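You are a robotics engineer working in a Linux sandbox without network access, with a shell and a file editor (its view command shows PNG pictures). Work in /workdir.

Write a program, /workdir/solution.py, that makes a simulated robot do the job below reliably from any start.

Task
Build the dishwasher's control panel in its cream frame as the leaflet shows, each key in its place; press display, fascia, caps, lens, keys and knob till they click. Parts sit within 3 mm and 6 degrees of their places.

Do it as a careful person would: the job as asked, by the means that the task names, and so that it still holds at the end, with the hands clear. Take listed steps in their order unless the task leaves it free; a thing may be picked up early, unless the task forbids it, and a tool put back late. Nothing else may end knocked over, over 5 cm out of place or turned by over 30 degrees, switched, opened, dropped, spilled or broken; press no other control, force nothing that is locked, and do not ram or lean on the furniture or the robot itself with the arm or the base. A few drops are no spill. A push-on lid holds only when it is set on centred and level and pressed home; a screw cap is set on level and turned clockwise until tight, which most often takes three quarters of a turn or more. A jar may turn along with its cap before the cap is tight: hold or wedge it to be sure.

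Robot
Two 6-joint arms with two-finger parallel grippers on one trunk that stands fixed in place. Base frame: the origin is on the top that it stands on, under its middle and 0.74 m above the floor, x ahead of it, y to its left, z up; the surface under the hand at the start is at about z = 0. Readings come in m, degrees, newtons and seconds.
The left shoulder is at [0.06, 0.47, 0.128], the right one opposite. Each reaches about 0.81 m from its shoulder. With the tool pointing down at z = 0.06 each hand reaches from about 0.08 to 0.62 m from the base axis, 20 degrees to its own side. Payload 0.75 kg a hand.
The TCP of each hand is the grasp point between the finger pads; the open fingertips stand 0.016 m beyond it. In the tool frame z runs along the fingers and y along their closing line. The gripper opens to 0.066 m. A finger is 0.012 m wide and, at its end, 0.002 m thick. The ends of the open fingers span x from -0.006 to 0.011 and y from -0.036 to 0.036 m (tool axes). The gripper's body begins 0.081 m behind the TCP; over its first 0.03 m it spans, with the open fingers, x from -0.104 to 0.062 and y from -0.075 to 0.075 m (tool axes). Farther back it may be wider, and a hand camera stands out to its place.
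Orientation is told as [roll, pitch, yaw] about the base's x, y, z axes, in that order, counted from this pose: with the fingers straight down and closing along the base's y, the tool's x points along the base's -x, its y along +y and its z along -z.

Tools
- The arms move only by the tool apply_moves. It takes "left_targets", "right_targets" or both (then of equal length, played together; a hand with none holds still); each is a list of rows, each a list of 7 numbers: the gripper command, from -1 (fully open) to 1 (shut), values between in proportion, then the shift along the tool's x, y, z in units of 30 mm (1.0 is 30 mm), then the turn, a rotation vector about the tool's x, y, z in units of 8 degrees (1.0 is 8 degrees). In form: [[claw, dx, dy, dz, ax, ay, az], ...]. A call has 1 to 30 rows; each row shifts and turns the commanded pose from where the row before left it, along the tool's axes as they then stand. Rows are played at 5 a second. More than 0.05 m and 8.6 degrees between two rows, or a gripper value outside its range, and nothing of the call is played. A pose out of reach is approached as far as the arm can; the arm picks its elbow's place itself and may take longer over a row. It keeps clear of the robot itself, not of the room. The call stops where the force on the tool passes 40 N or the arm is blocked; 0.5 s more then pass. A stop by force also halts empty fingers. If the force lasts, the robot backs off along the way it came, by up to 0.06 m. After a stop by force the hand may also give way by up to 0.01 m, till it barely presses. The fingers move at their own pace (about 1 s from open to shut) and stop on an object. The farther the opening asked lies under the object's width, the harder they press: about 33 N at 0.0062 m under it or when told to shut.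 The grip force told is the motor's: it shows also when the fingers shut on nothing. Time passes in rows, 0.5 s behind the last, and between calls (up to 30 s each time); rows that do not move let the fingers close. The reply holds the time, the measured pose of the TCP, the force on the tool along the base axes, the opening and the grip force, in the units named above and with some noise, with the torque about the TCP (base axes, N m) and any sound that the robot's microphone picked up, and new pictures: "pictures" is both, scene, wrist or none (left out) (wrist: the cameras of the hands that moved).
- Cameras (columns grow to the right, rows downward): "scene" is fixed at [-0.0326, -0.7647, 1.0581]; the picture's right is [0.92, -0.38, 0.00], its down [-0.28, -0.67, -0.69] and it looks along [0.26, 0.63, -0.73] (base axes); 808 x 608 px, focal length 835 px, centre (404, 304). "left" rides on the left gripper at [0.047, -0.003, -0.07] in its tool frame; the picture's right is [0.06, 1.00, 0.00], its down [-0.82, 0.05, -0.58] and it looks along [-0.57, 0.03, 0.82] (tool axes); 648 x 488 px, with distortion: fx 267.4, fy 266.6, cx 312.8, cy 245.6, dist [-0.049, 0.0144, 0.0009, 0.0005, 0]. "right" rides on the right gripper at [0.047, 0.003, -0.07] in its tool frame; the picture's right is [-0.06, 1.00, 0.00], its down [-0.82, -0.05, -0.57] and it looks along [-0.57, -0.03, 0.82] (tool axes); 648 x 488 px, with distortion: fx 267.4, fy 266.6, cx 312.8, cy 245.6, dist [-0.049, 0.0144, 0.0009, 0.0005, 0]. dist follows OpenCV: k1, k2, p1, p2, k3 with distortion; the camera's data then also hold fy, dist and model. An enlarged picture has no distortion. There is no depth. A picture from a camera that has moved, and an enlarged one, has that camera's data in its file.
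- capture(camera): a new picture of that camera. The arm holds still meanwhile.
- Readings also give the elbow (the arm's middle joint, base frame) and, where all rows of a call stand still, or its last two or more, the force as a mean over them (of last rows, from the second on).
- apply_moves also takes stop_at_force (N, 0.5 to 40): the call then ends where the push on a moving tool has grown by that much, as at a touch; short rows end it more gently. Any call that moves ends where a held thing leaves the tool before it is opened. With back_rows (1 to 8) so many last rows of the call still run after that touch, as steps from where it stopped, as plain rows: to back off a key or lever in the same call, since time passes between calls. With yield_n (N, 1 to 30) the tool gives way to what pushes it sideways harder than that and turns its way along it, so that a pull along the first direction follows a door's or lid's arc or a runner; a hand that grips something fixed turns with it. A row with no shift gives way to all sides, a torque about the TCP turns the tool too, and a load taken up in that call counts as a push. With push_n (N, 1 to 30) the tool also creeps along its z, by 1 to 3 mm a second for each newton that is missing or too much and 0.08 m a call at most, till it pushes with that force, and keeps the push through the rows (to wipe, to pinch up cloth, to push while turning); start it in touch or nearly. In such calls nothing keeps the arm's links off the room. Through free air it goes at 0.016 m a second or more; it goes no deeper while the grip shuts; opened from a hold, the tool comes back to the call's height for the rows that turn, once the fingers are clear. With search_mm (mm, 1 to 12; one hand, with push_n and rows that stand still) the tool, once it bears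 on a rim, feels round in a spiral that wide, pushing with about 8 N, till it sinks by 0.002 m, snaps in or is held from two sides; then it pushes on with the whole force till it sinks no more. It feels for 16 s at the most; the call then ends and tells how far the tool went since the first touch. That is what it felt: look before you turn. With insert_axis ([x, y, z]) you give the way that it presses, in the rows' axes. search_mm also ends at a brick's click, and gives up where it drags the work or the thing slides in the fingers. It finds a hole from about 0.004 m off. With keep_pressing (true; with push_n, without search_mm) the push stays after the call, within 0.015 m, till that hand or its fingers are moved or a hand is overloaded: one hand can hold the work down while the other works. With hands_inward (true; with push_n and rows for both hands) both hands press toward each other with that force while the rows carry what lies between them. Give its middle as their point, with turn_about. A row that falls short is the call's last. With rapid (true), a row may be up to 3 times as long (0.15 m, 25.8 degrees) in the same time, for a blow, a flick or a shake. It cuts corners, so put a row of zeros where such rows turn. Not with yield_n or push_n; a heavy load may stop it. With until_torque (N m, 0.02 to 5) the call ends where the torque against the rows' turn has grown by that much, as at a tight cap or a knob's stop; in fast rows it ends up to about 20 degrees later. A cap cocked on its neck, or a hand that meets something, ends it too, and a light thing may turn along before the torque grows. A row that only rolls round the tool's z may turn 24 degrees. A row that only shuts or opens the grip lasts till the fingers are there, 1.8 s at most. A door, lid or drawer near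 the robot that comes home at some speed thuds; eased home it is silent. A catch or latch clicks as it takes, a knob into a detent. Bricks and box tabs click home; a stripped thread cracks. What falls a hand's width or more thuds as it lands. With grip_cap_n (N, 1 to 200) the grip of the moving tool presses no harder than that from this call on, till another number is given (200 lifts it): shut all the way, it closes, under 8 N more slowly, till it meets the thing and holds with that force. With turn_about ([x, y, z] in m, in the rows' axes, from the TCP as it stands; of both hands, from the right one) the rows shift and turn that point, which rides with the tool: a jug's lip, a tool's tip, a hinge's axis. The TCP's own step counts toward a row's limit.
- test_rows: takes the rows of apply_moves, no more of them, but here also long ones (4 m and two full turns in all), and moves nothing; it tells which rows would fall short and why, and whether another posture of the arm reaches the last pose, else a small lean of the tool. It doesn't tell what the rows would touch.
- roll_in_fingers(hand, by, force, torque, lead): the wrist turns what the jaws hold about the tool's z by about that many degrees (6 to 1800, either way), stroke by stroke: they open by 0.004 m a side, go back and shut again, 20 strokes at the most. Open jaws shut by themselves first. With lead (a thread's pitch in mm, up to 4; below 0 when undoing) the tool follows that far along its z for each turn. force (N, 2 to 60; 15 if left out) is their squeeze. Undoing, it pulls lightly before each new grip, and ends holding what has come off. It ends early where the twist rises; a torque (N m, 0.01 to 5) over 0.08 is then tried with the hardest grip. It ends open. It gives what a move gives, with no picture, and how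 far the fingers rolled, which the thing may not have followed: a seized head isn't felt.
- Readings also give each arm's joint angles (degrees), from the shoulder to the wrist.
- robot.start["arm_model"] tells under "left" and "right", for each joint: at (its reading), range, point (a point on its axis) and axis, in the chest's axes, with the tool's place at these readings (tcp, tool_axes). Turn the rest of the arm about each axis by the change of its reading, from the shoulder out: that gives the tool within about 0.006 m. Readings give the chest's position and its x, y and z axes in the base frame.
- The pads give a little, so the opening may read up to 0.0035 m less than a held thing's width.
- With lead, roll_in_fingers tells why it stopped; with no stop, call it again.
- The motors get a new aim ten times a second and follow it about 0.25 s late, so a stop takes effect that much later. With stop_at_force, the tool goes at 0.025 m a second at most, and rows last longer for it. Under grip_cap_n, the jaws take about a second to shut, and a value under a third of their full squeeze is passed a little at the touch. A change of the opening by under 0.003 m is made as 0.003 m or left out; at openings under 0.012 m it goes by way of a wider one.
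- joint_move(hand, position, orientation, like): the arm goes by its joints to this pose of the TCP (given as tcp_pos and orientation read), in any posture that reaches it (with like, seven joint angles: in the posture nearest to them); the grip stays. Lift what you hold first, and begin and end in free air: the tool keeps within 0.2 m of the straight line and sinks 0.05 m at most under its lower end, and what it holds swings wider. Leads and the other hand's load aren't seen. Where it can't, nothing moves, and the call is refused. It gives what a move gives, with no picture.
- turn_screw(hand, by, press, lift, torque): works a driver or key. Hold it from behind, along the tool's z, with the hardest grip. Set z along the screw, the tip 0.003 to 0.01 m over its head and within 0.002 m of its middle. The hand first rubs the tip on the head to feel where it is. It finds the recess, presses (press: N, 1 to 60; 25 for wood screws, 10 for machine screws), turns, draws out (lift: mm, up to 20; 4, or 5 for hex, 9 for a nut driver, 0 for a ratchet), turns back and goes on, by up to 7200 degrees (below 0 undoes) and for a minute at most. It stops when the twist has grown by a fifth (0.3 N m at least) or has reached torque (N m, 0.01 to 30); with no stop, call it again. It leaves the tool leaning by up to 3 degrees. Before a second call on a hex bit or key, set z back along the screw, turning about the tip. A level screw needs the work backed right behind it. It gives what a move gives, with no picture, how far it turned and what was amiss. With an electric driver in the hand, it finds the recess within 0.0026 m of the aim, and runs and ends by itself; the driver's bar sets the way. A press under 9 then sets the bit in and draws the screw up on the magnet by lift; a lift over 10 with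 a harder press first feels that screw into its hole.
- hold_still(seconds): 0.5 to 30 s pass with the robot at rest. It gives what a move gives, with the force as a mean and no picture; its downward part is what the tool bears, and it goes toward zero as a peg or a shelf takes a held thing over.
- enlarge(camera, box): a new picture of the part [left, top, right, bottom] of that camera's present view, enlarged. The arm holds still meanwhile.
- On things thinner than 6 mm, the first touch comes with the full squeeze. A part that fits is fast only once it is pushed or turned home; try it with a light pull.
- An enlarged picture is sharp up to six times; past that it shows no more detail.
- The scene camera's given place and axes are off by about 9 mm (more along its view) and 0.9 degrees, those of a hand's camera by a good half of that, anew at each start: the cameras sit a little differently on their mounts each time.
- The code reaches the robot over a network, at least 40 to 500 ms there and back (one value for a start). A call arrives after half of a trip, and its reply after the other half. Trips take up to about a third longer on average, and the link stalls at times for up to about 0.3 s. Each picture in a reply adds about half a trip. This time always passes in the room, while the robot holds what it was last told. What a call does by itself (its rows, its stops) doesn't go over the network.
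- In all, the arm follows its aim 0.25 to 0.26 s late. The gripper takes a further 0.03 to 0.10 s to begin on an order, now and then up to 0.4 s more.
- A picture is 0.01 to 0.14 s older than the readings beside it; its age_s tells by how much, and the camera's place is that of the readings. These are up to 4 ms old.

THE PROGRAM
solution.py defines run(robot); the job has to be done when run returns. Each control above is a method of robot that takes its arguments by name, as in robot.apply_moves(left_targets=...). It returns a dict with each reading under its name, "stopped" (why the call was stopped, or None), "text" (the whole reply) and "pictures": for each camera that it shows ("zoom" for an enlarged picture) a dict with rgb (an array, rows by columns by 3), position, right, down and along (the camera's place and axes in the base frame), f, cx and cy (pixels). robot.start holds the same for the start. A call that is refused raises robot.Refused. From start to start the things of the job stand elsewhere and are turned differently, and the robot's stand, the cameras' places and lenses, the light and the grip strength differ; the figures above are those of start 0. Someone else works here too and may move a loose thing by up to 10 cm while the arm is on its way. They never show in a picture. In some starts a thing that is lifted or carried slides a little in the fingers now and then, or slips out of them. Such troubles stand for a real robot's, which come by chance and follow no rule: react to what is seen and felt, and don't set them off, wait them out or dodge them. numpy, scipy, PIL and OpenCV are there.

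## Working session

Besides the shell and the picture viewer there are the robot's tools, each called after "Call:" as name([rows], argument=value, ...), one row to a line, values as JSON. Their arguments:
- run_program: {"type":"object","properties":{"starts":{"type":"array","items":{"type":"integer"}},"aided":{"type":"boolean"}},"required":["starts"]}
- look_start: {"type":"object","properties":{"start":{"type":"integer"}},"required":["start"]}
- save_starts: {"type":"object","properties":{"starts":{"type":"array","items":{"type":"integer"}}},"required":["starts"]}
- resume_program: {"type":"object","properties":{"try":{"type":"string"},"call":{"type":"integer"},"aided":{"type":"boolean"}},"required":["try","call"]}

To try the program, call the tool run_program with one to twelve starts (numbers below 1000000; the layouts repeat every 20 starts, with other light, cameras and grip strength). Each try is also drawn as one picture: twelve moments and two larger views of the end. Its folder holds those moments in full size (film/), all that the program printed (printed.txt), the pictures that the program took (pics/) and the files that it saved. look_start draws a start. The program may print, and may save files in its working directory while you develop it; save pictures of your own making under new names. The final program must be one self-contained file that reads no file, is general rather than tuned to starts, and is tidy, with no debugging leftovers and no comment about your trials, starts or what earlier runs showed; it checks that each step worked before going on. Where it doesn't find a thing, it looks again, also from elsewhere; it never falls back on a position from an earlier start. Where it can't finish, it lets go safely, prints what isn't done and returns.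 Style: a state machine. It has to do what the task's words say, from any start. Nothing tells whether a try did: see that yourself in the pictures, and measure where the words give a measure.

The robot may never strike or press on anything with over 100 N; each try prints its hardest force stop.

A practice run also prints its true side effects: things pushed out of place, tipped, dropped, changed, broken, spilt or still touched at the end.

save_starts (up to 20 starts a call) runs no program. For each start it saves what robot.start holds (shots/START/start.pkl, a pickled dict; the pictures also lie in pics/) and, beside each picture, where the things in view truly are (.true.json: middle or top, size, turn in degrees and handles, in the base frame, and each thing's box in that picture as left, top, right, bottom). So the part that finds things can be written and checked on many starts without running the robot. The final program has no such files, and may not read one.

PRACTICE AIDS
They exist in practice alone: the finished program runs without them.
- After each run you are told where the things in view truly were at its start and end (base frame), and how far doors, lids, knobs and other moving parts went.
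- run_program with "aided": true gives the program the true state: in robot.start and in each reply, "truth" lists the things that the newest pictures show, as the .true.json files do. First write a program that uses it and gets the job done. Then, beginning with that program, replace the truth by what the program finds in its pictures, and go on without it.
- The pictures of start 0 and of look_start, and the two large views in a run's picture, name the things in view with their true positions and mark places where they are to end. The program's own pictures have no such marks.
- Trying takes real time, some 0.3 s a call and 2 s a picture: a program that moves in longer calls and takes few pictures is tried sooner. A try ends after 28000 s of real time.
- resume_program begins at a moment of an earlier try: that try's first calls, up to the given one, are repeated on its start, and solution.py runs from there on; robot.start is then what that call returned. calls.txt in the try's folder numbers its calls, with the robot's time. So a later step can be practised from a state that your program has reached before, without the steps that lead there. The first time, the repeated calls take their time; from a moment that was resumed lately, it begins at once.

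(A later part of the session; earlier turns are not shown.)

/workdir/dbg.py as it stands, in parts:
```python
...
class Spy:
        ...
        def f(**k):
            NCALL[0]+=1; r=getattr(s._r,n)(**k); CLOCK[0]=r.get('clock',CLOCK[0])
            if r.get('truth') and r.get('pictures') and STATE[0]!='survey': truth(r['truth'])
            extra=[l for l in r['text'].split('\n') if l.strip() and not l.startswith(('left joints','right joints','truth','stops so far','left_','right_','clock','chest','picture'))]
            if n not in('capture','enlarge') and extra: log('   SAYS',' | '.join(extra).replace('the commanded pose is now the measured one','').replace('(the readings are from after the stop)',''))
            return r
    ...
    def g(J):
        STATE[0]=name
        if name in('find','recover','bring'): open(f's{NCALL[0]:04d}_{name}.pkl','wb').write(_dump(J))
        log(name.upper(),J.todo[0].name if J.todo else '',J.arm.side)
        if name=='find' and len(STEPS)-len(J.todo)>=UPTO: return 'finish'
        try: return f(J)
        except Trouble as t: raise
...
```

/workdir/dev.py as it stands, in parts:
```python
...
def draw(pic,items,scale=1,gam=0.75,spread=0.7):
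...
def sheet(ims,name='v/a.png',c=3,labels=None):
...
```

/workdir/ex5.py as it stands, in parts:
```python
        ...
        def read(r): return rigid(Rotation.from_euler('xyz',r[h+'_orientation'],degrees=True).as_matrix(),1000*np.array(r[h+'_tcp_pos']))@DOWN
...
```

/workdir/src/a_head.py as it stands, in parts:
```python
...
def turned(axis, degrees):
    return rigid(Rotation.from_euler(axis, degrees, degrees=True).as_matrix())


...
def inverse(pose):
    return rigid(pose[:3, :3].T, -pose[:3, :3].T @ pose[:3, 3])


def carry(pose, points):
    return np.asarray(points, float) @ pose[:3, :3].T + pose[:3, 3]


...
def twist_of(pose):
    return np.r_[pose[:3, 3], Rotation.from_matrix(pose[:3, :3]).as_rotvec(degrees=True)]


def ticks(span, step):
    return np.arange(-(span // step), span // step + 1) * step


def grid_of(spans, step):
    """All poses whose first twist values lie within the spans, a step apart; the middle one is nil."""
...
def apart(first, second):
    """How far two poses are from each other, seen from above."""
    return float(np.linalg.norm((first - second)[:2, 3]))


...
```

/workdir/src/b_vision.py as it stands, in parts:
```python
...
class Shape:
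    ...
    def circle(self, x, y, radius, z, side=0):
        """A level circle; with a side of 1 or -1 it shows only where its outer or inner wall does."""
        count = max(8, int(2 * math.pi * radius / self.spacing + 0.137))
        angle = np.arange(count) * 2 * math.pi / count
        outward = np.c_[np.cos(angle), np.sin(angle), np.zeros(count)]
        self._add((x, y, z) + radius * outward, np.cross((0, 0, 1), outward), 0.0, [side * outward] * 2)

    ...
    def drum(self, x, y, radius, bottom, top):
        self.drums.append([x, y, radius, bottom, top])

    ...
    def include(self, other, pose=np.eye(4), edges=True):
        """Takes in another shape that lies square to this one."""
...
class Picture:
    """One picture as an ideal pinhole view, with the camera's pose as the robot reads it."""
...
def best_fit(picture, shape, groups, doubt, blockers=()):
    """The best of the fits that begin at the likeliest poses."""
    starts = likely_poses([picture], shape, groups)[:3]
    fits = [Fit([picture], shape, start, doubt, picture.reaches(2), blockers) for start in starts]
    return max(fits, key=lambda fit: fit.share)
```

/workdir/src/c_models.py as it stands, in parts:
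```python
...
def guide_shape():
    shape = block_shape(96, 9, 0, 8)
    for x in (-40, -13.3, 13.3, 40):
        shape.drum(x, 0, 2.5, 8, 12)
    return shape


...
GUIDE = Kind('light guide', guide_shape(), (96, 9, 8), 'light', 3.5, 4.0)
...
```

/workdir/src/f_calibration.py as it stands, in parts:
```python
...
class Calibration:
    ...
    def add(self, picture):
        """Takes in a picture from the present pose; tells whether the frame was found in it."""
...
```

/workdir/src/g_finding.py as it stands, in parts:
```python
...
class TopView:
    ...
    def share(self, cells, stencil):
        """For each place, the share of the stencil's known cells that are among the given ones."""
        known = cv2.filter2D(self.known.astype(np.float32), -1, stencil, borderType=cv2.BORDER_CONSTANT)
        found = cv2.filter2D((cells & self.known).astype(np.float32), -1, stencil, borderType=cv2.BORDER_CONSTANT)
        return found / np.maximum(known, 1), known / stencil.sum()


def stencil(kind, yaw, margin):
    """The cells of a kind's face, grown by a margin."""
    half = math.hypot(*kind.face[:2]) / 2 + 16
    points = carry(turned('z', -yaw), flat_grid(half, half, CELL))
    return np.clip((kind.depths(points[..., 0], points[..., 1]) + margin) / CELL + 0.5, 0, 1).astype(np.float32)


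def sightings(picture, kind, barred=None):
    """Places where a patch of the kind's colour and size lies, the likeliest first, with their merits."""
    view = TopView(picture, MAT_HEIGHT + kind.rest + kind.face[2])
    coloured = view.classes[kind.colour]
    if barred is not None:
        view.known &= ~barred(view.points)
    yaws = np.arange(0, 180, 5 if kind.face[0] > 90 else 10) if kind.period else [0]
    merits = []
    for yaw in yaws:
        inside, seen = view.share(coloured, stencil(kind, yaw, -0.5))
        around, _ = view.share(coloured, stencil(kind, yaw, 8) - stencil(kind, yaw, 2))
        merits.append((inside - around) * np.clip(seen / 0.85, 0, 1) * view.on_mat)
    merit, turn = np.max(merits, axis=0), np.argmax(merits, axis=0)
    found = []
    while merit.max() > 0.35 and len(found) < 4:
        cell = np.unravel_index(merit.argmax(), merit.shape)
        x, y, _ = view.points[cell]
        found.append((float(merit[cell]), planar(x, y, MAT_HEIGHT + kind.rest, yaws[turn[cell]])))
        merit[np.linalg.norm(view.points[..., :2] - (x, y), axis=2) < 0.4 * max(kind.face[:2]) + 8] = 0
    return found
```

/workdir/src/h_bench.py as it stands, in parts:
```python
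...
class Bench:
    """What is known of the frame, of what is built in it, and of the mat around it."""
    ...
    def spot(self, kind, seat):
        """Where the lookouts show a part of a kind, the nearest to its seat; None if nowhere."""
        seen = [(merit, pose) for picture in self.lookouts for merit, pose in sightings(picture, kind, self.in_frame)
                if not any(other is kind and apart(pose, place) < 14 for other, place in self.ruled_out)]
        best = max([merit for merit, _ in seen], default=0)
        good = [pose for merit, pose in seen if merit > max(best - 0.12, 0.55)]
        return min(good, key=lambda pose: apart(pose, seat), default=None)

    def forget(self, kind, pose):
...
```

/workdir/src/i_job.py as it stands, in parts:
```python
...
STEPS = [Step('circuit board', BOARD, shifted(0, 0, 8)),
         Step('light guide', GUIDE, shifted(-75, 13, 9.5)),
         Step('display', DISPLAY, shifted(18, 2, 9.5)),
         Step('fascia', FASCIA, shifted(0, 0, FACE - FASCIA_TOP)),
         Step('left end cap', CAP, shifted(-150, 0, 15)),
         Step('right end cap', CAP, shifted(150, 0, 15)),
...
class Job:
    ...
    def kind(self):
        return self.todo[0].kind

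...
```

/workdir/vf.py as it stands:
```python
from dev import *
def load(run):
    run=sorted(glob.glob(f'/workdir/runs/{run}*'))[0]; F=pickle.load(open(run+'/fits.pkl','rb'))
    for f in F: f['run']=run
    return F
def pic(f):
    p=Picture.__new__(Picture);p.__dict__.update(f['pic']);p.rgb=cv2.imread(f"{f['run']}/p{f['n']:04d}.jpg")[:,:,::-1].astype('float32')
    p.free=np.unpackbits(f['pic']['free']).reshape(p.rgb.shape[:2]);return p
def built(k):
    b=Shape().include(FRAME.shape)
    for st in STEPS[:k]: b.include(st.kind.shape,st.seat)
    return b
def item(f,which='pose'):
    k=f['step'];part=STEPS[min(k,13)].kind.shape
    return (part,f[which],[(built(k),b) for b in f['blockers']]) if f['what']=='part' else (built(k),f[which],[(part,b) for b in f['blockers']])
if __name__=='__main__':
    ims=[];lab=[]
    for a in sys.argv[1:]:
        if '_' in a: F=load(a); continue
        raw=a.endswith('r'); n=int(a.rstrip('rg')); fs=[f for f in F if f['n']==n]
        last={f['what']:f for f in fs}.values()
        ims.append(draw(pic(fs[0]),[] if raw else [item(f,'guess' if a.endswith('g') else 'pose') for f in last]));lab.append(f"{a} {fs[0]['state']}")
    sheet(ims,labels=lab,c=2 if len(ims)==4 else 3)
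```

```bash
cd /workdir && awk '/FIND light/{p=1} /FIND display/{p=0} p' runs/018_start6/log.txt | cut -c1-200; python3 vf.py 018_start6 66 74 76 78
```

```text
[63 126s] FIND light guide left
[63 126s] APPROACH light guide left
[65 142s]    LOST [-346.   45.    6.] yaw 0 tilt 0
[65 142s]    fit part p65 n=188 share=0.89 moved [-0.73  0.12  1.11 -0.    0.02  0.08] strain 0.8
[65 142s]    fit part p65 n=188 share=0.89 moved [ 0.   -0.6   1.18 -0.    0.02 -1.69] strain 1.0
[65 142s]    fit part p65 n=188 share=0.88 moved [-1.44  0.05  1.01 -0.    0.03  1.85] strain 1.0
[65 142s]    colour 0.86 0.00
[65 142s] GRASP light guide left
[67 145s]    MAT seen 1.1 felt 0.9 [-3.   0.2  8. ]
[72 153s] BRING light guide left
[74 157s]    TRUE -16.0 53.0 foot 23.5 top 36.5 yaw -0.0 tilt 1
[74 157s]    fit part p74 n=138 share=0.77 moved [-0.   -0.03  0.05  0.01 -0.03  0.1 ] strain 0.2
[74 157s]    fit part p74 n=127 share=0.62 moved [-3.02  0.04  0.31 -0.02 -2.88  0.26] strain 1.6
[74 157s]    fit part p74 n=134 share=0.69 moved [-1.62  0.27 -0.98 -0.1  -3.36  0.68] strain 1.7
[74 157s]    fit part p74 n=132 share=0.71 moved [-1.89  0.18 -0.07 -0.07 -2.61  0.55] strain 1.4
[74 157s]    fit built p74 n=296 share=0.93 moved [ 1.11  0.    0.11 -0.11  0.07  0.04] strain 2.3
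[74 157s]    EST [-2.59 53.01 24.6  -0.02  0.66  0.16] held [-0.35 -0.03 -0.64 -0.17 -0.09  0.1 ]
[75 160s] ALIGN light guide left
[76 160s]    TRUE -14.0 0.0 foot 26.5 top 38.5 yaw -0.0 tilt 0
[76 160s]    fit part p76 n=135 share=0.70 moved [-0.26  0.11 -0.04 -0.06  0.02 -0.18] strain 1.3
[76 160s]    fit part p76 n=135 share=0.73 moved [ 0.67 -0.09  2.63  0.03 -6.61  0.16] strain 2.4
[76 160s]    fit part p76 n=128 share=0.66 moved [ 0.32  0.3   0.77 -0.11 -0.35  0.82] strain 1.3
[76 160s]    fit part p76 n=131 share=0.71 moved [-1.33 -0.08  1.59  0.04 -4.59  0.16] strain 1.7
[76 160s]    fit built p76 n=591 share=0.96 moved [-0.44  0.07  0.05 -0.11  0.   -0.1 ] strain 1.2
[76 160s]    EST [-0.89 -0.08 27.85  0.1   0.14 -0.02] held [-0.61  0.08 -0.67 -0.22 -0.07 -0.08]
[77 162s]    play 5  [ 1.02  0.02 10.31  0.12 -0.37 -0.04] F [ 0.6 -1.   0.5] open 8
[78 162s]    TRUE -13.0 0.0 foot 9.5 top 21.5 yaw -0.0 tilt 0
[78 162s]    fit part p78 n=136 share=0.71 moved [-0.13  0.03 -0.12 -0.   -0.13  0.3 ] strain 1.4
[78 162s]    fit part p78 n=134 share=0.70 moved [ 0.13 -0.26 -0.07  0.08 -0.05 -0.34] strain 0.7
[78 162s]    fit part p78 n=134 share=0.75 moved [-0.86 -0.13  0.52  0.03 -2.21 -0.06] strain 0.9
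[78 162s]    fit part p78 n=135 share=0.71 moved [ 0.55 -0.25 -1.76  0.07 -2.11 -0.41] strain 1.2
[78 162s]    fit built p78 n=654 share=0.89 moved [ 0.14 -0.33  0.12 -0.11 -0.07  0.03] strain 0.9
[78 162s]    EST [ 0.79  0.39 10.18  0.22 -0.43  0.23] held [-0.74  0.11 -0.79 -0.23 -0.19  0.22]
[79 164s]    play 4  [ 0.02  0.44  5.79 -0.01  0.06  0.12] F [ 0.9  0.  -0.7] open 8
[79 164s] INSERT light guide left
[80 166s]    play 5  [-0.08  0.23  2.43  0.2  -0.23 -0.08] F [-2.2  1.6  1.5] open 8
[81 172s]    play 26  [-1.55 -0.48  2.03 -0.12  0.26  0.02] F [-0.3 -0.7  4. ] open 8
[82 173s]    play 4  [-0.64 -0.05  2.07 -0.01 -0.04 -0.08] F [-0.6  1.   3.1] open 8
[83 179s]    play 26  [-0.96 -0.56  1.93 -0.12  0.26 -0.18] F [-1.3  0.3  2.7] open 8
[84 181s]    play 4  [-0.29 -0.09  1.89  0.09  0.06 -0.18] F [-0.9  1.4  2.9] open 8
[85 182s]    play 1  [-0.29 -0.09  1.89  0.09  0.06 -0.18] F [-1.   0.1 -0.5] open 8
[86 183s]    play 2  [-0.29  0.01  1.99  0.09  0.06 -0.18] F [-0.4  1.4 -0.5] open 14
[87 185s]    play 5  [ 0.95  0.05 11.68  0.21  0.46 -0.39] F [ 2.8 -3.9  0. ] open 14
[87 185s] CHECK light guide left
[89 186s]    TRUE -11.0 -1.0 foot 0.5 top 16.5 yaw -0.0 tilt 3
[89 186s]    fit built p89 n=1338 share=0.96 moved [-1.63 -0.2  -0.39  0.12  0.07 -0.08] strain 3.4
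[89 186s]    fit part p89 n=191 share=0.98 moved [-0.35 -0.07  0.97  0.02  1.55 -0.18] strain 1.2
[89 186s] ADVANCE light guide leftTraceback (most recent call last):
  File "/workdir/vf.py", line 22, in <module>
    ims.append(draw(pic(fs[0]),[] if raw else [item(f,'guess' if a.endswith('g') else 'pose') for f in last]));lab.append(f"{a} {fs[0]['state']}")
                        ~~^^^
IndexError: list index out of range
```

```bash
cd /workdir && python3 - <<'E'
from vf import *
F=load('018_start6')
ims=[];lab=[]
for n in 65,74,76,78,89:
    fs=[f for f in F if f['n']==n and f['what']=='part']
    ims.append(draw(pic(fs[0]),[item(fs[0])]));lab.append(str(n))
ims.append(draw(pic(fs[0]),[]))
sheet(ims,labels=lab+['raw'])
E
```

```text
(no output)
```

View /workdir/v/a.png

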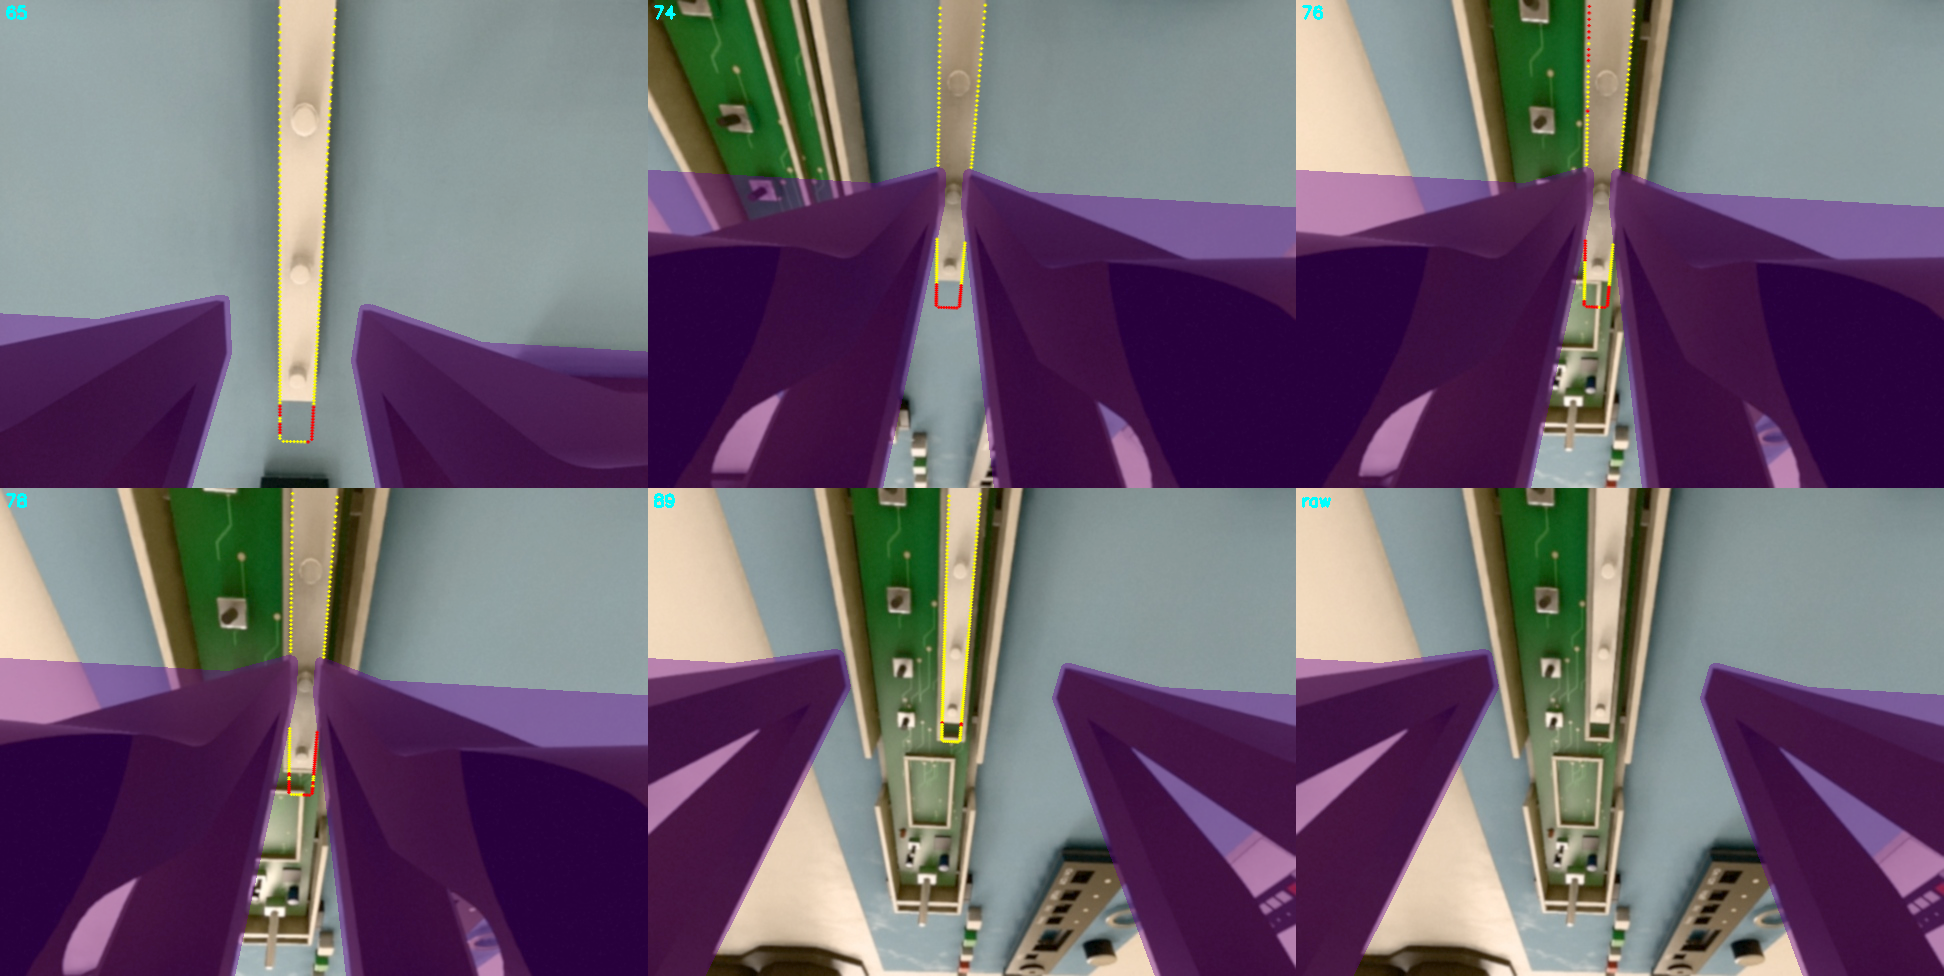

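```bash
cd /workdir && awk '/CHECK fascia/{p=1} /FIND left/{p=0} p' runs/018_start11/log.txt | cut -c1-200;  awk '/INSERT On/{p=1} /FIND Half/{p=0} p' runs/018_start11/log.txt | cut -c1-200; awk '/INSERT Half/{p=1} /FIND Dry/{p=0} p' runs/018_start11/log.txt | cut -c1-200; awk '/FIND light/{p=1} /FIND display/{p=0} p' runs/018_start11/log.txt | grep -A4 CHECK
```

```text
[142 258s] CHECK fascia right
[144 260s]    TRUE 0.0 0.0 foot 1.5 top 24.5 yaw -0.0 tilt 1
[144 260s]    fit built p144 n=6 share=0.17 moved [ 0.   -0.04 -0.01  0.   -0.01  0.02] strain 0.1
[144 260s]    fit part p144 n=735 share=0.92 moved [-0.83  0.2   2.32 -0.05  0.58  0.01] strain 1.4
[144 260s] PRESS fascia right
[145 262s]    play 4  [-24.98   4.89  16.89   0.07   0.27  -0.02] F [ 0.2 -0.4 -1.1] open 0
[146 263s]    play 4  [-24.46   3.92   7.39  -0.04   0.28  -0.01] F [1.  3.4 1.3] open 0
[147 264s]    play 5  [-25.75   3.54   2.82   0.34   0.07   0.01] F [-2.2 -5.3  1.5] open 0
[148 266s]    play 5  [-26.     3.19   2.71   0.25   0.17   0.01] F [-3.2 -5.1 24.2] open 0
[149 268s]    play 5  [-26.     3.19   2.71   0.25   0.17   0.11] F [-1.6 -2.9 33.2] open 0
[150 269s]    play 5  [-26.11   3.24   2.72   0.35   0.17   0.11] F [-1.7 -3.5 37.3] open 0
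[151 271s]    SAYS stopped in row 5 (right hand): the force on the tool passed its limit at 42 N ; 
[151 271s]    play 5  [-25.7    4.81   2.71   0.26   0.37  -0.09] F [1.1 2.5 0.2] open 0
[152 273s]    play 7  [-25.97   3.15  17.37   0.03  -0.32   0.17] F [ 2.7  4.9 -0.2] open 0
[152 273s] PRINT fascia: it did not click
[152 273s] CHECK fascia right
[154 274s]    TRUE 0.0 -1.0 foot 1.5 top 24.5 yaw -0.0 tilt 1
[154 274s]    fit built p154 n=6 share=0.17 moved [-0.    0.01 -0.   -0.   -0.   -0.  ] strain 0.0
[154 274s]    fit part p154 n=734 share=0.91 moved [-1.2   1.65  2.01 -0.1   0.6  -0.04] strain 2.7
[154 274s] PRESS fascia right
[155 276s]    play 4  [-23.69   3.56  18.71   0.15   0.07   0.08] F [-1.5 -3.5 -0.8] open 0
[156 277s]    play 4  [-25.7    4.18   5.6    0.15   0.18  -0.1 ] F [0.6 2.7 1.8] open 0
[157 279s]    play 5  [-24.68   3.79   1.58  -0.14   0.19  -0.1 ] F [-3.7 -4.9 -1.2] open 0
[158 280s]    SAYS heard: snap
[158 280s]    play 5  [-24.42   3.97   0.07  -0.15   0.09  -0.1 ] F [ 1.6  3.3 28.6] open 0
[159 282s]    play 7  [-24.14   4.13  14.93  -0.37  -0.3   -0.14] F [ 3.4  9.4 -0.1] open 0
[159 282s] ADVANCE fascia right
[277 482s] INSERT On/Off key right
[278 484s]    play 6  [-0.86  0.54  4.97  0.16  0.32 -0.24] F [ 1.9  3.  -0.3] open 13
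[279 490s]    play 26  [ 0.51 -0.96  2.97 -0.06 -0.27 -0.08] F [ 1.9  3.5 -1.5] open 13
[280 491s]    play 5  [ 0.38 -0.81  1.39  0.04 -0.18 -0.11] F [-1.  -1.7 -1.9] open 13
[281 492s]    play 1  [ 0.38 -0.61  1.59  0.04 -0.18 -0.11] F [-0.4 -0.1 -2. ] open 13
[282 493s]    play 2  [ 0.48 -0.47  1.9   0.14 -0.19 -0.04] F [ 1.3  2.5 -0.7] open 19
[283 495s]    play 5  [ 0.02 -0.47 14.98  0.28  0.2   0.08] F [ 4.9 11.  -1. ] open 19
[283 495s] CHECK On/Off key right
[285 496s]    TRUE 0.0 0.0 foot 1.0 top 15.0 yaw -0.0 tilt 0
[285 496s]    fit built p285 n=274 share=0.89 moved [ 0.09  0.01 -0.    0.08 -0.03  0.21] strain 1.2
[285 496s]    fit part p285 n=9 share=1.00 moved [-0.1  -0.    1.11 -0.   -0.03 -0.  ] strain 0.4
[285 496s] PRESS On/Off key right
[286 498s]    play 4  [-0.19  0.02 16.25  0.2   0.22  0.06] F [-0.7 -2.1 -1.8] open 0
[287 499s]    play 4  [-2.26 -0.24 12.68  0.03  0.64 -0.16] F [-2.3 -1.4 -1. ] open 0
[288 501s]    play 4  [ 0.51  0.16  3.65 -0.02 -0.37 -0.07] F [ 1.7  1.7 -0.5] open 0
[289 502s]    play 4  [-0.23 -0.81  3.26 -0.18 -0.07  0.29] F [1.5 3.9 0.1] open 0
[290 503s]    play 4  [ 1.19 -0.62  6.07 -0.2  -0.16 -0.01] F [ 0.9  0.2 -1.3] open 0
[291 505s]    play 5  [-0.42  0.15  3.35  0.12  0.32  0.01] F [ 0.  -0.8  0.8] open 0
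[292 507s]    play 5  [ 1.32 -0.03  2.3   0.18 -0.18 -0.02] F [-2.2 -4.6  4.5] open 0
[293 508s]    play 5  [ 1.02  0.05  2.11  0.37 -0.19  0.12] F [ 0.   0.5 14.3] open 0
[294 510s]    play 5  [ 1.27 -0.05  2.1   0.37 -0.29  0.21] F [-0.6  0.  18.9] open 0
[295 511s]    play 5  [ 1.37 -0.11  2.11  0.46 -0.3   0.19] F [-1.5 -1.1 23.3] open 0
[296 513s]    play 5  [ 1.27 -0.31  2.01  0.46 -0.29  0.09] F [ 1.2  2.7 30.5] open 0
[297 514s]    SAYS heard: snap
[297 514s]    play 5  [ 1.17 -0.47  1.32  0.55 -0.3   0.06] F [ 2.4  6.5 35.6] open 0
[298 517s]    play 7  [ 0.53  2.25 19.64  0.26 -0.07 -0.37] F [ 1.9  3.3 -1.4] open 0
[298 517s] ADVANCE On/Off key right
[318 550s] INSERT Half key right
[319 551s]    play 6  [ 0.18 -0.01  1.84  0.14  0.29  0.19] F [-2.1 -3.9 -3.2] open 13
[320 552s]    play 1  [-0.26  0.19  2.15  0.15  0.38  0.19] F [ 4.3  8.8 -0.3] open 13
[321 553s]    play 2  [-0.3   0.29  1.46  0.15  0.49  0.1 ] F [ 5.2 10.8 -0.4] open 19
[322 555s]    play 5  [-0.    0.16 15.68  0.35  0.96  0.31] F [ 0.3 -0.5 -1.7] open 19
[322 555s] CHECK Half key right
[324 556s]    TRUE -1.0 0.0 foot 1.0 top 15.0 yaw -0.0 tilt 0
[324 556s]    fit built p324 n=346 share=0.94 moved [-0.15  0.17  0.1   0.07  0.01  0.04] strain 0.6
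[324 556s]    fit part p324 n=9 share=1.00 moved [-0.17  0.    1.38  0.01 -0.08  0.  ] strain 0.5
[324 556s] PRESS Half key right
[325 558s]    play 4  [-0.34  0.62 12.35 -0.08 -0.02  0.1 ] F [ 0.1  2.3 -0.6] open 0
[326 560s]    play 4  [ 0.52  0.15  4.05 -0.07 -0.02  0.01] F [4.4 8.4 1.1] open 0
[327 561s]    play 4  [ 0.08  0.45  2.76 -0.07  0.08 -0.08] F [2.5 6.2 1.5] open 0
[328 562s]    play 5  [ 1.48  0.28  1.46  0.2  -0.33 -0.02] F [ 2.6  4.6 10.2] open 0
[329 564s]    play 5  [ 1.68  0.23  1.47  0.3  -0.34 -0.04] F [-0.3 -2.7 13.6] open 0
[330 566s]    play 5  [ 1.78  0.04  1.39  0.31 -0.14 -0.03] F [ 3.   8.3 22.9] open 0
[331 567s]    play 5  [ 1.78 -0.17  1.39  0.31 -0.13 -0.23] F [-1.1 -2.1 22.4] open 0
[332 569s]    play 5  [ 1.72 -0.53  1.39  0.4  -0.24 -0.15] F [-1.7 -4.  27.6] open 0
[333 570s]    SAYS heard: snap
[333 570s]    play 5  [ 1.63 -0.03  0.3   0.6  -0.25 -0.07] F [ 0.9  3.4 36.8] open 0
[334 573s]    play 7  [ 1.27 -0.28 15.92 -0.02 -0.52 -0.13] F [ 2.1  4.1 -1.3] open 0
[334 573s] ADVANCE Half key right
[87 163s] CHECK light guide left
[89 165s]    TRUE 3.0 1.0 foot 0.5 top 15.5 yaw -0.0 tilt 2
[89 165s]    fit built p89 n=1485 share=0.88 moved [ 0.09  0.35  0.11  0.04  0.01 -0.2 ] strain 1.5
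[89 165s]    fit part p89 n=206 share=0.99 moved [-0.49  0.7  -1.82 -0.14  0.11  0.49] strain 1.4
[89 165s] ADVANCE light guide left
```

```bash
cd /workdir && python3 - <<'E'
from dev import *
for r in '018_start11','018_start0':
  for f in sorted(glob.glob(f'runs/{r}/s*_bring.pkl')):
    d=pickle.load(open(f,'rb')); t=d['grip']['turn']
    print(r,f[-14:],STEPS[d['done']].name,'arm',d['arm'],'lean %.0f'%np.degrees(np.arcsin(t[2,0])),d['grip']['spot'],d['grip']['room'])
E
grep -h "snap" runs/01[67]*/log.txt | wc -l; python3 sm.py 017 | grep -i "key" | grep -o "^ *[A-Za-z/]* \|snap([0-9-]*N" | tr '\n' ' ' | cut -c1-1500
```

```text
018_start11 0049_bring.pkl circuit board arm 0 lean -0 (0, 0, -3.0) 8
018_start11 0071_bring.pkl light guide arm 0 lean -0 (0, 0, 3.5) 8
018_start11 0095_bring.pkl display arm 0 lean -0 (0, 0, 5.5) 8
018_start11 0127_bring.pkl fascia arm 1 lean -0 (0, 0, 8.0) 8
018_start11 0166_bring.pkl left end cap arm 0 lean -0 (0, 0, 9.5) 8
018_start11 0195_bring.pkl right end cap arm 1 lean -0 (0, 0, 9.5) 8
018_start11 0234_bring.pkl lens arm 0 lean -10 (0, 0, 4.5) 8
018_start11 0265_bring.pkl On/Off key arm 1 lean -20 (0, 0, 8.0) 8
018_start11 0308_bring.pkl Half key arm 1 lean -10 (0, 0, 8.0) 8
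018_start11 0341_bring.pkl Dry key arm 1 lean -10 (0, 0, 8.0) 8
018_start11 0376_bring.pkl Delay key arm 1 lean -0 (0, 0, 8.0) 8
018_start11 0406_bring.pkl Start key arm 1 lean -0 (0, 0, 8.0) 8
018_start11 0438_bring.pkl dial ring arm 1 lean -0 (0, 0, 1.5) 8
018_start11 0466_bring.pkl knob arm 1 lean -0 (0, 0, 8.0) 8
018_start0 0049_bring.pkl circuit board arm 0 lean -0 (0, 0, -3.0) 8
018_start0 0074_bring.pkl light guide arm 0 lean -0 (0, 0, 3.5) 8
018_start0 0096_bring.pkl display arm 0 lean -0 (0, 0, 5.5) 8
018_start0 0124_bring.pkl fascia arm 1 lean -20 (0, 0, 8.0) 8
018_start0 0153_bring.pkl left end cap arm 0 lean -0 (0, 0, 9.5) 8
018_start0 0188_bring.pkl right end cap arm 1 lean -0 (0, 0, 9.5) 8
018_start0 0222_bring.pkl lens arm 0 lean -0 (0, 0, 4.5) 8
018_start0 0266_bring.pkl On/Off key arm 0 lean -10 (0, 0, 8.0) 8
018_start0 0311_bring.pkl Half key arm 0 lean -10 (0, 0, 8.0) 8
018_start0 0354_bring.pkl Dry key arm 0 lean -10 (0, 0, 8.0) 8
018_start0 0387_bring.pkl Delay key arm 1 lean -20 (0, 0, 8.0) 8
018_start0 0422_bring.pkl Start key arm 1 lean -0 (0, 0, 8.0) 8
018_start0 0451_bring.pkl dial ring arm 1 lean -0 (0, 0, 1.5) 8
018_start0 0479_bring.pkl knob arm 1 lean -0 (0, 0, 8.0) 8
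106
   Half  snap(18N    Dry  snap(16N    Delay  snap(11N    Start  snap(8N    light     Half  snap(8N    Dry  snap(13N    Delay  snap(6N    Start  snap(12N    Half  snap(12N    Dry  snap(10N    Delay  snap(9N    Start  snap(10N    fascia     Half  snap(12N    Dry     Delay  snap(14N    Start  snap(8N    Half  snap(12N    Dry  snap(16N    Delay  snap(9N    Start  snap(12N    Half  snap(11N    Dry  snap(14N    Delay  snap(18N    Start  snap(15N 
```

```bash
cd /workdir && cat > ld.py <<'E'
from dev import *
def up(pd):
    p=Picture.__new__(Picture); p.__dict__.update(pd); p.rgb=cv2.imdecode(pd['rgb'],1).astype('float32'); p.free=cv2.imdecode(pd['free'],0); return p
def bench_of(f):
    d=pickle.load(open(f,'rb')); B=Bench(None); B.__dict__.update(d['bench']); B.lookouts=[up(p) for p in B.lookouts]
    for st in STEPS[:d['done']]: B.built.include(st.kind.shape,st.seat)
    return B,d
E
python3 - <<'E'
from ld import *
B,d=bench_of('runs/018_start6/s0063_find.pkl')
for i,p in enumerate(B.lookouts):
    print(i,[(round(m,2),carry(inverse(B.frame),q[:3,3])[:2]) for m,q in sightings(p,GUIDE,B.in_frame)])
sheet([draw(p,[]) for p in B.lookouts[4:]],c=2)
E
```

```text
0 []
1 [(0.44, array([400.94, 130.06]))]
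2 [(0.39, array([394.2, 136.8]))]
3 [(0.5, array([394.29, 138.42]))]
4 [(0.87, array([-329.04,   45.23]))]
5 [(0.35, array([187.46, 191.74]))]
6 [(0.42, array([-403.39,  113.62]))]
7 [(0.97, array([-345.76,   45.56])), (0.47, array([-297.61,   44.25])), (0.42, array([-392.06,  121.1 ])), (0.36, array([-393.91,   46.88]))]
```

View /workdir/v/a.png

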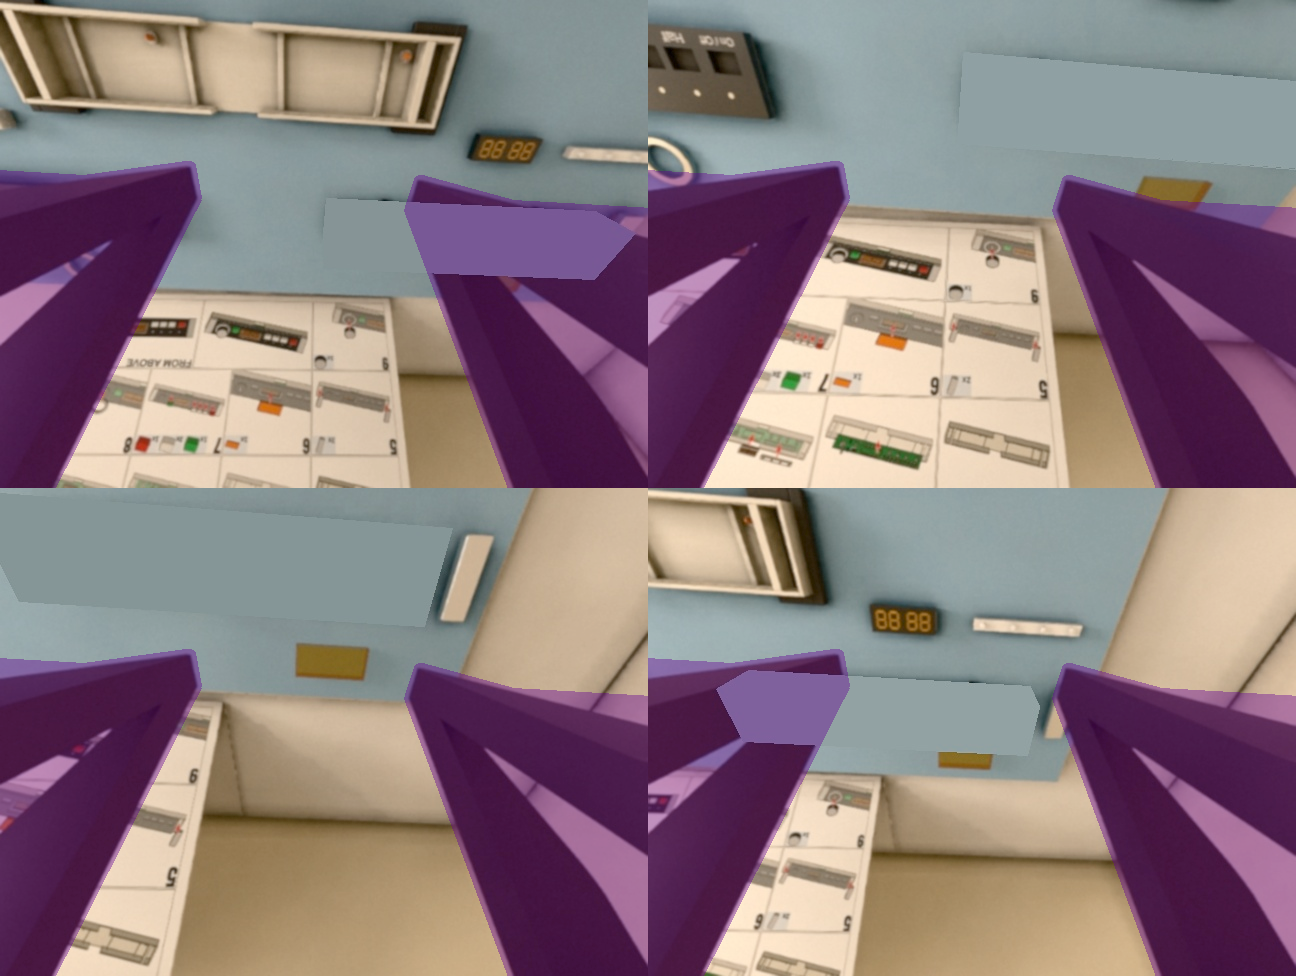

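```bash
cd /workdir && python3 - <<'E'
def sub(f,a,b):
    s=open(f).read(); assert s.count(a)==1,(f,a,s.count(a)); open(f,'w').write(s.replace(a,b))
sub('src/h_bench.py','''        good = [pose for merit, pose in seen if merit > max(best - 0.12, 0.55)]
        return min(good, key=lambda pose: apart(pose, seat), default=None)
''','''        good = [pose for merit, pose in sorted(seen, key=lambda pair: -pair[0]) if merit > max(best - 0.12, 0.55)]
        nearest = min(good, key=lambda pose: apart(pose, seat), default=None)
        return next((pose for pose in good if apart(pose, nearest) < max(kind.face[:2]) / 2), None)
''')
sub('src/g_finding.py','''        inside, seen = view.share(coloured, stencil(kind, yaw, -0.5))
        around, _ = view.share(coloured, stencil(kind, yaw, 8) - stencil(kind, yaw, 2))
        merits.append((inside - around) * np.clip(seen / 0.85, 0, 1) * view.on_mat)
''','''        inside, seen = view.share(coloured, stencil(kind, yaw, -0.5))
        around, framed = view.share(coloured, stencil(kind, yaw, 8) - stencil(kind, yaw, 2))
        merits.append((inside - around) * np.clip(seen / 0.85, 0, 1) * (0.8 + 0.2 * framed) * view.on_mat)
''')
sub('src/c_models.py','''        shape.drum(x, 0, 2.5, 8, 12)
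''','''        shape.circle(x, 0, 2.5, 12)
        shape.drum(x, 0, 2.5, 8, 12)
''')
E
python3 - <<'E'
from vf import *
from ld import *
B,d=bench_of('runs/018_start6/s0063_find.pkl')
for i,p in enumerate(B.lookouts):
    print(i,[(round(m,2),carry(inverse(B.frame),q[:3,3])[:2]) for m,q in sightings(p,GUIDE,B.in_frame)])
ims=[]
for r in '018_start6','018_start11','018_start0':
    F=load(r); done=set()
    for f in F:
        if f['step']==1 and f['what']=='part' and f['n'] not in done and f['state']!='check':
            done.add(f['n']); p=pic(f); g=f['guess']
            if f['state']=='approach':
                groups=[g@turned('z',y)@grid_of((18,9),0.8) for y in ticks(14,170/96)]
                fit=best_fit(p,GUIDE.shape,groups,(3,3,1.5,.4,.4,3))
            else:
                groups=[g@turned('y',y)@grid_of((15,0,6),0.6) for y in ticks(15,1.5)]
                fit=best_fit(p,GUIDE.shape,groups,(2.5, 0.6, 3, 1, 3, 0.7))
            print(r,f['n'],f['state'],'%.2f'%f['share'],'%.2f'%fit.share,fit.count,twist_of(inverse(g)@fit.pose))
            if len(done)<3: ims.append(draw(p,[(GUIDE.shape,fit.pose)],2)[:800,400:900])
sheet(ims,c=6)
E
```

```text
0 []
1 [(0.41, array([400.83, 132.06]))]
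2 [(0.39, array([394.2, 136.8]))]
3 [(0.48, array([394.29, 138.42]))]
4 [(0.83, array([-329.04,   45.23]))]
5 []
6 [(0.4, array([-403.39,  113.62]))]
7 [(0.97, array([-345.76,   45.56])), (0.47, array([-297.61,   44.25])), (0.4, array([-392.06,  121.1 ])), (0.36, array([-393.91,   46.88]))]
018_start6 65 approach 0.89 0.88 205 [-14.67   0.1    1.14   0.02  -0.13   0.08]
018_start6 74 bring 0.77 0.68 171 [-2.22 -0.06 -3.23  0.12  4.93  0.01]
018_start6 76 align 0.70 0.69 169 [-2.05 -0.12  3.79  0.13  4.83  0.11]
018_start6 78 align 0.71 0.61 184 [-0.54 -0.28 -5.86  0.23 11.69 -0.45]
018_start11 67 approach 1.00 0.77 171 [-0.99 -0.75  1.26  0.04 -0.23  0.99]
018_start11 73 bring 1.00 0.92 183 [-0.56  0.09 -2.77  0.27  1.68  0.11]
018_start11 75 align 0.87 0.76 199 [-1.7   0.16 -1.01  0.22  2.7  -0.06]
018_start11 77 align 0.99 0.90 185 [-0.33  0.04 -3.07  0.35  1.54  0.27]
018_start0 68 approach 1.00 0.90 266 [-0.2  -0.41  1.83  0.05  0.23 -0.3 ]
018_start0 76 bring 1.00 0.94 200 [-0.36  0.01 -3.13 -0.    1.58  0.21]
018_start0 78 align 0.96 0.85 196 [-0.4   0.03 -2.99  0.01  1.52  0.  ]
018_start0 80 align 0.97 0.86 200 [-0.32  0.02 -3.44 -0.08  1.21 -0.1 ]
```

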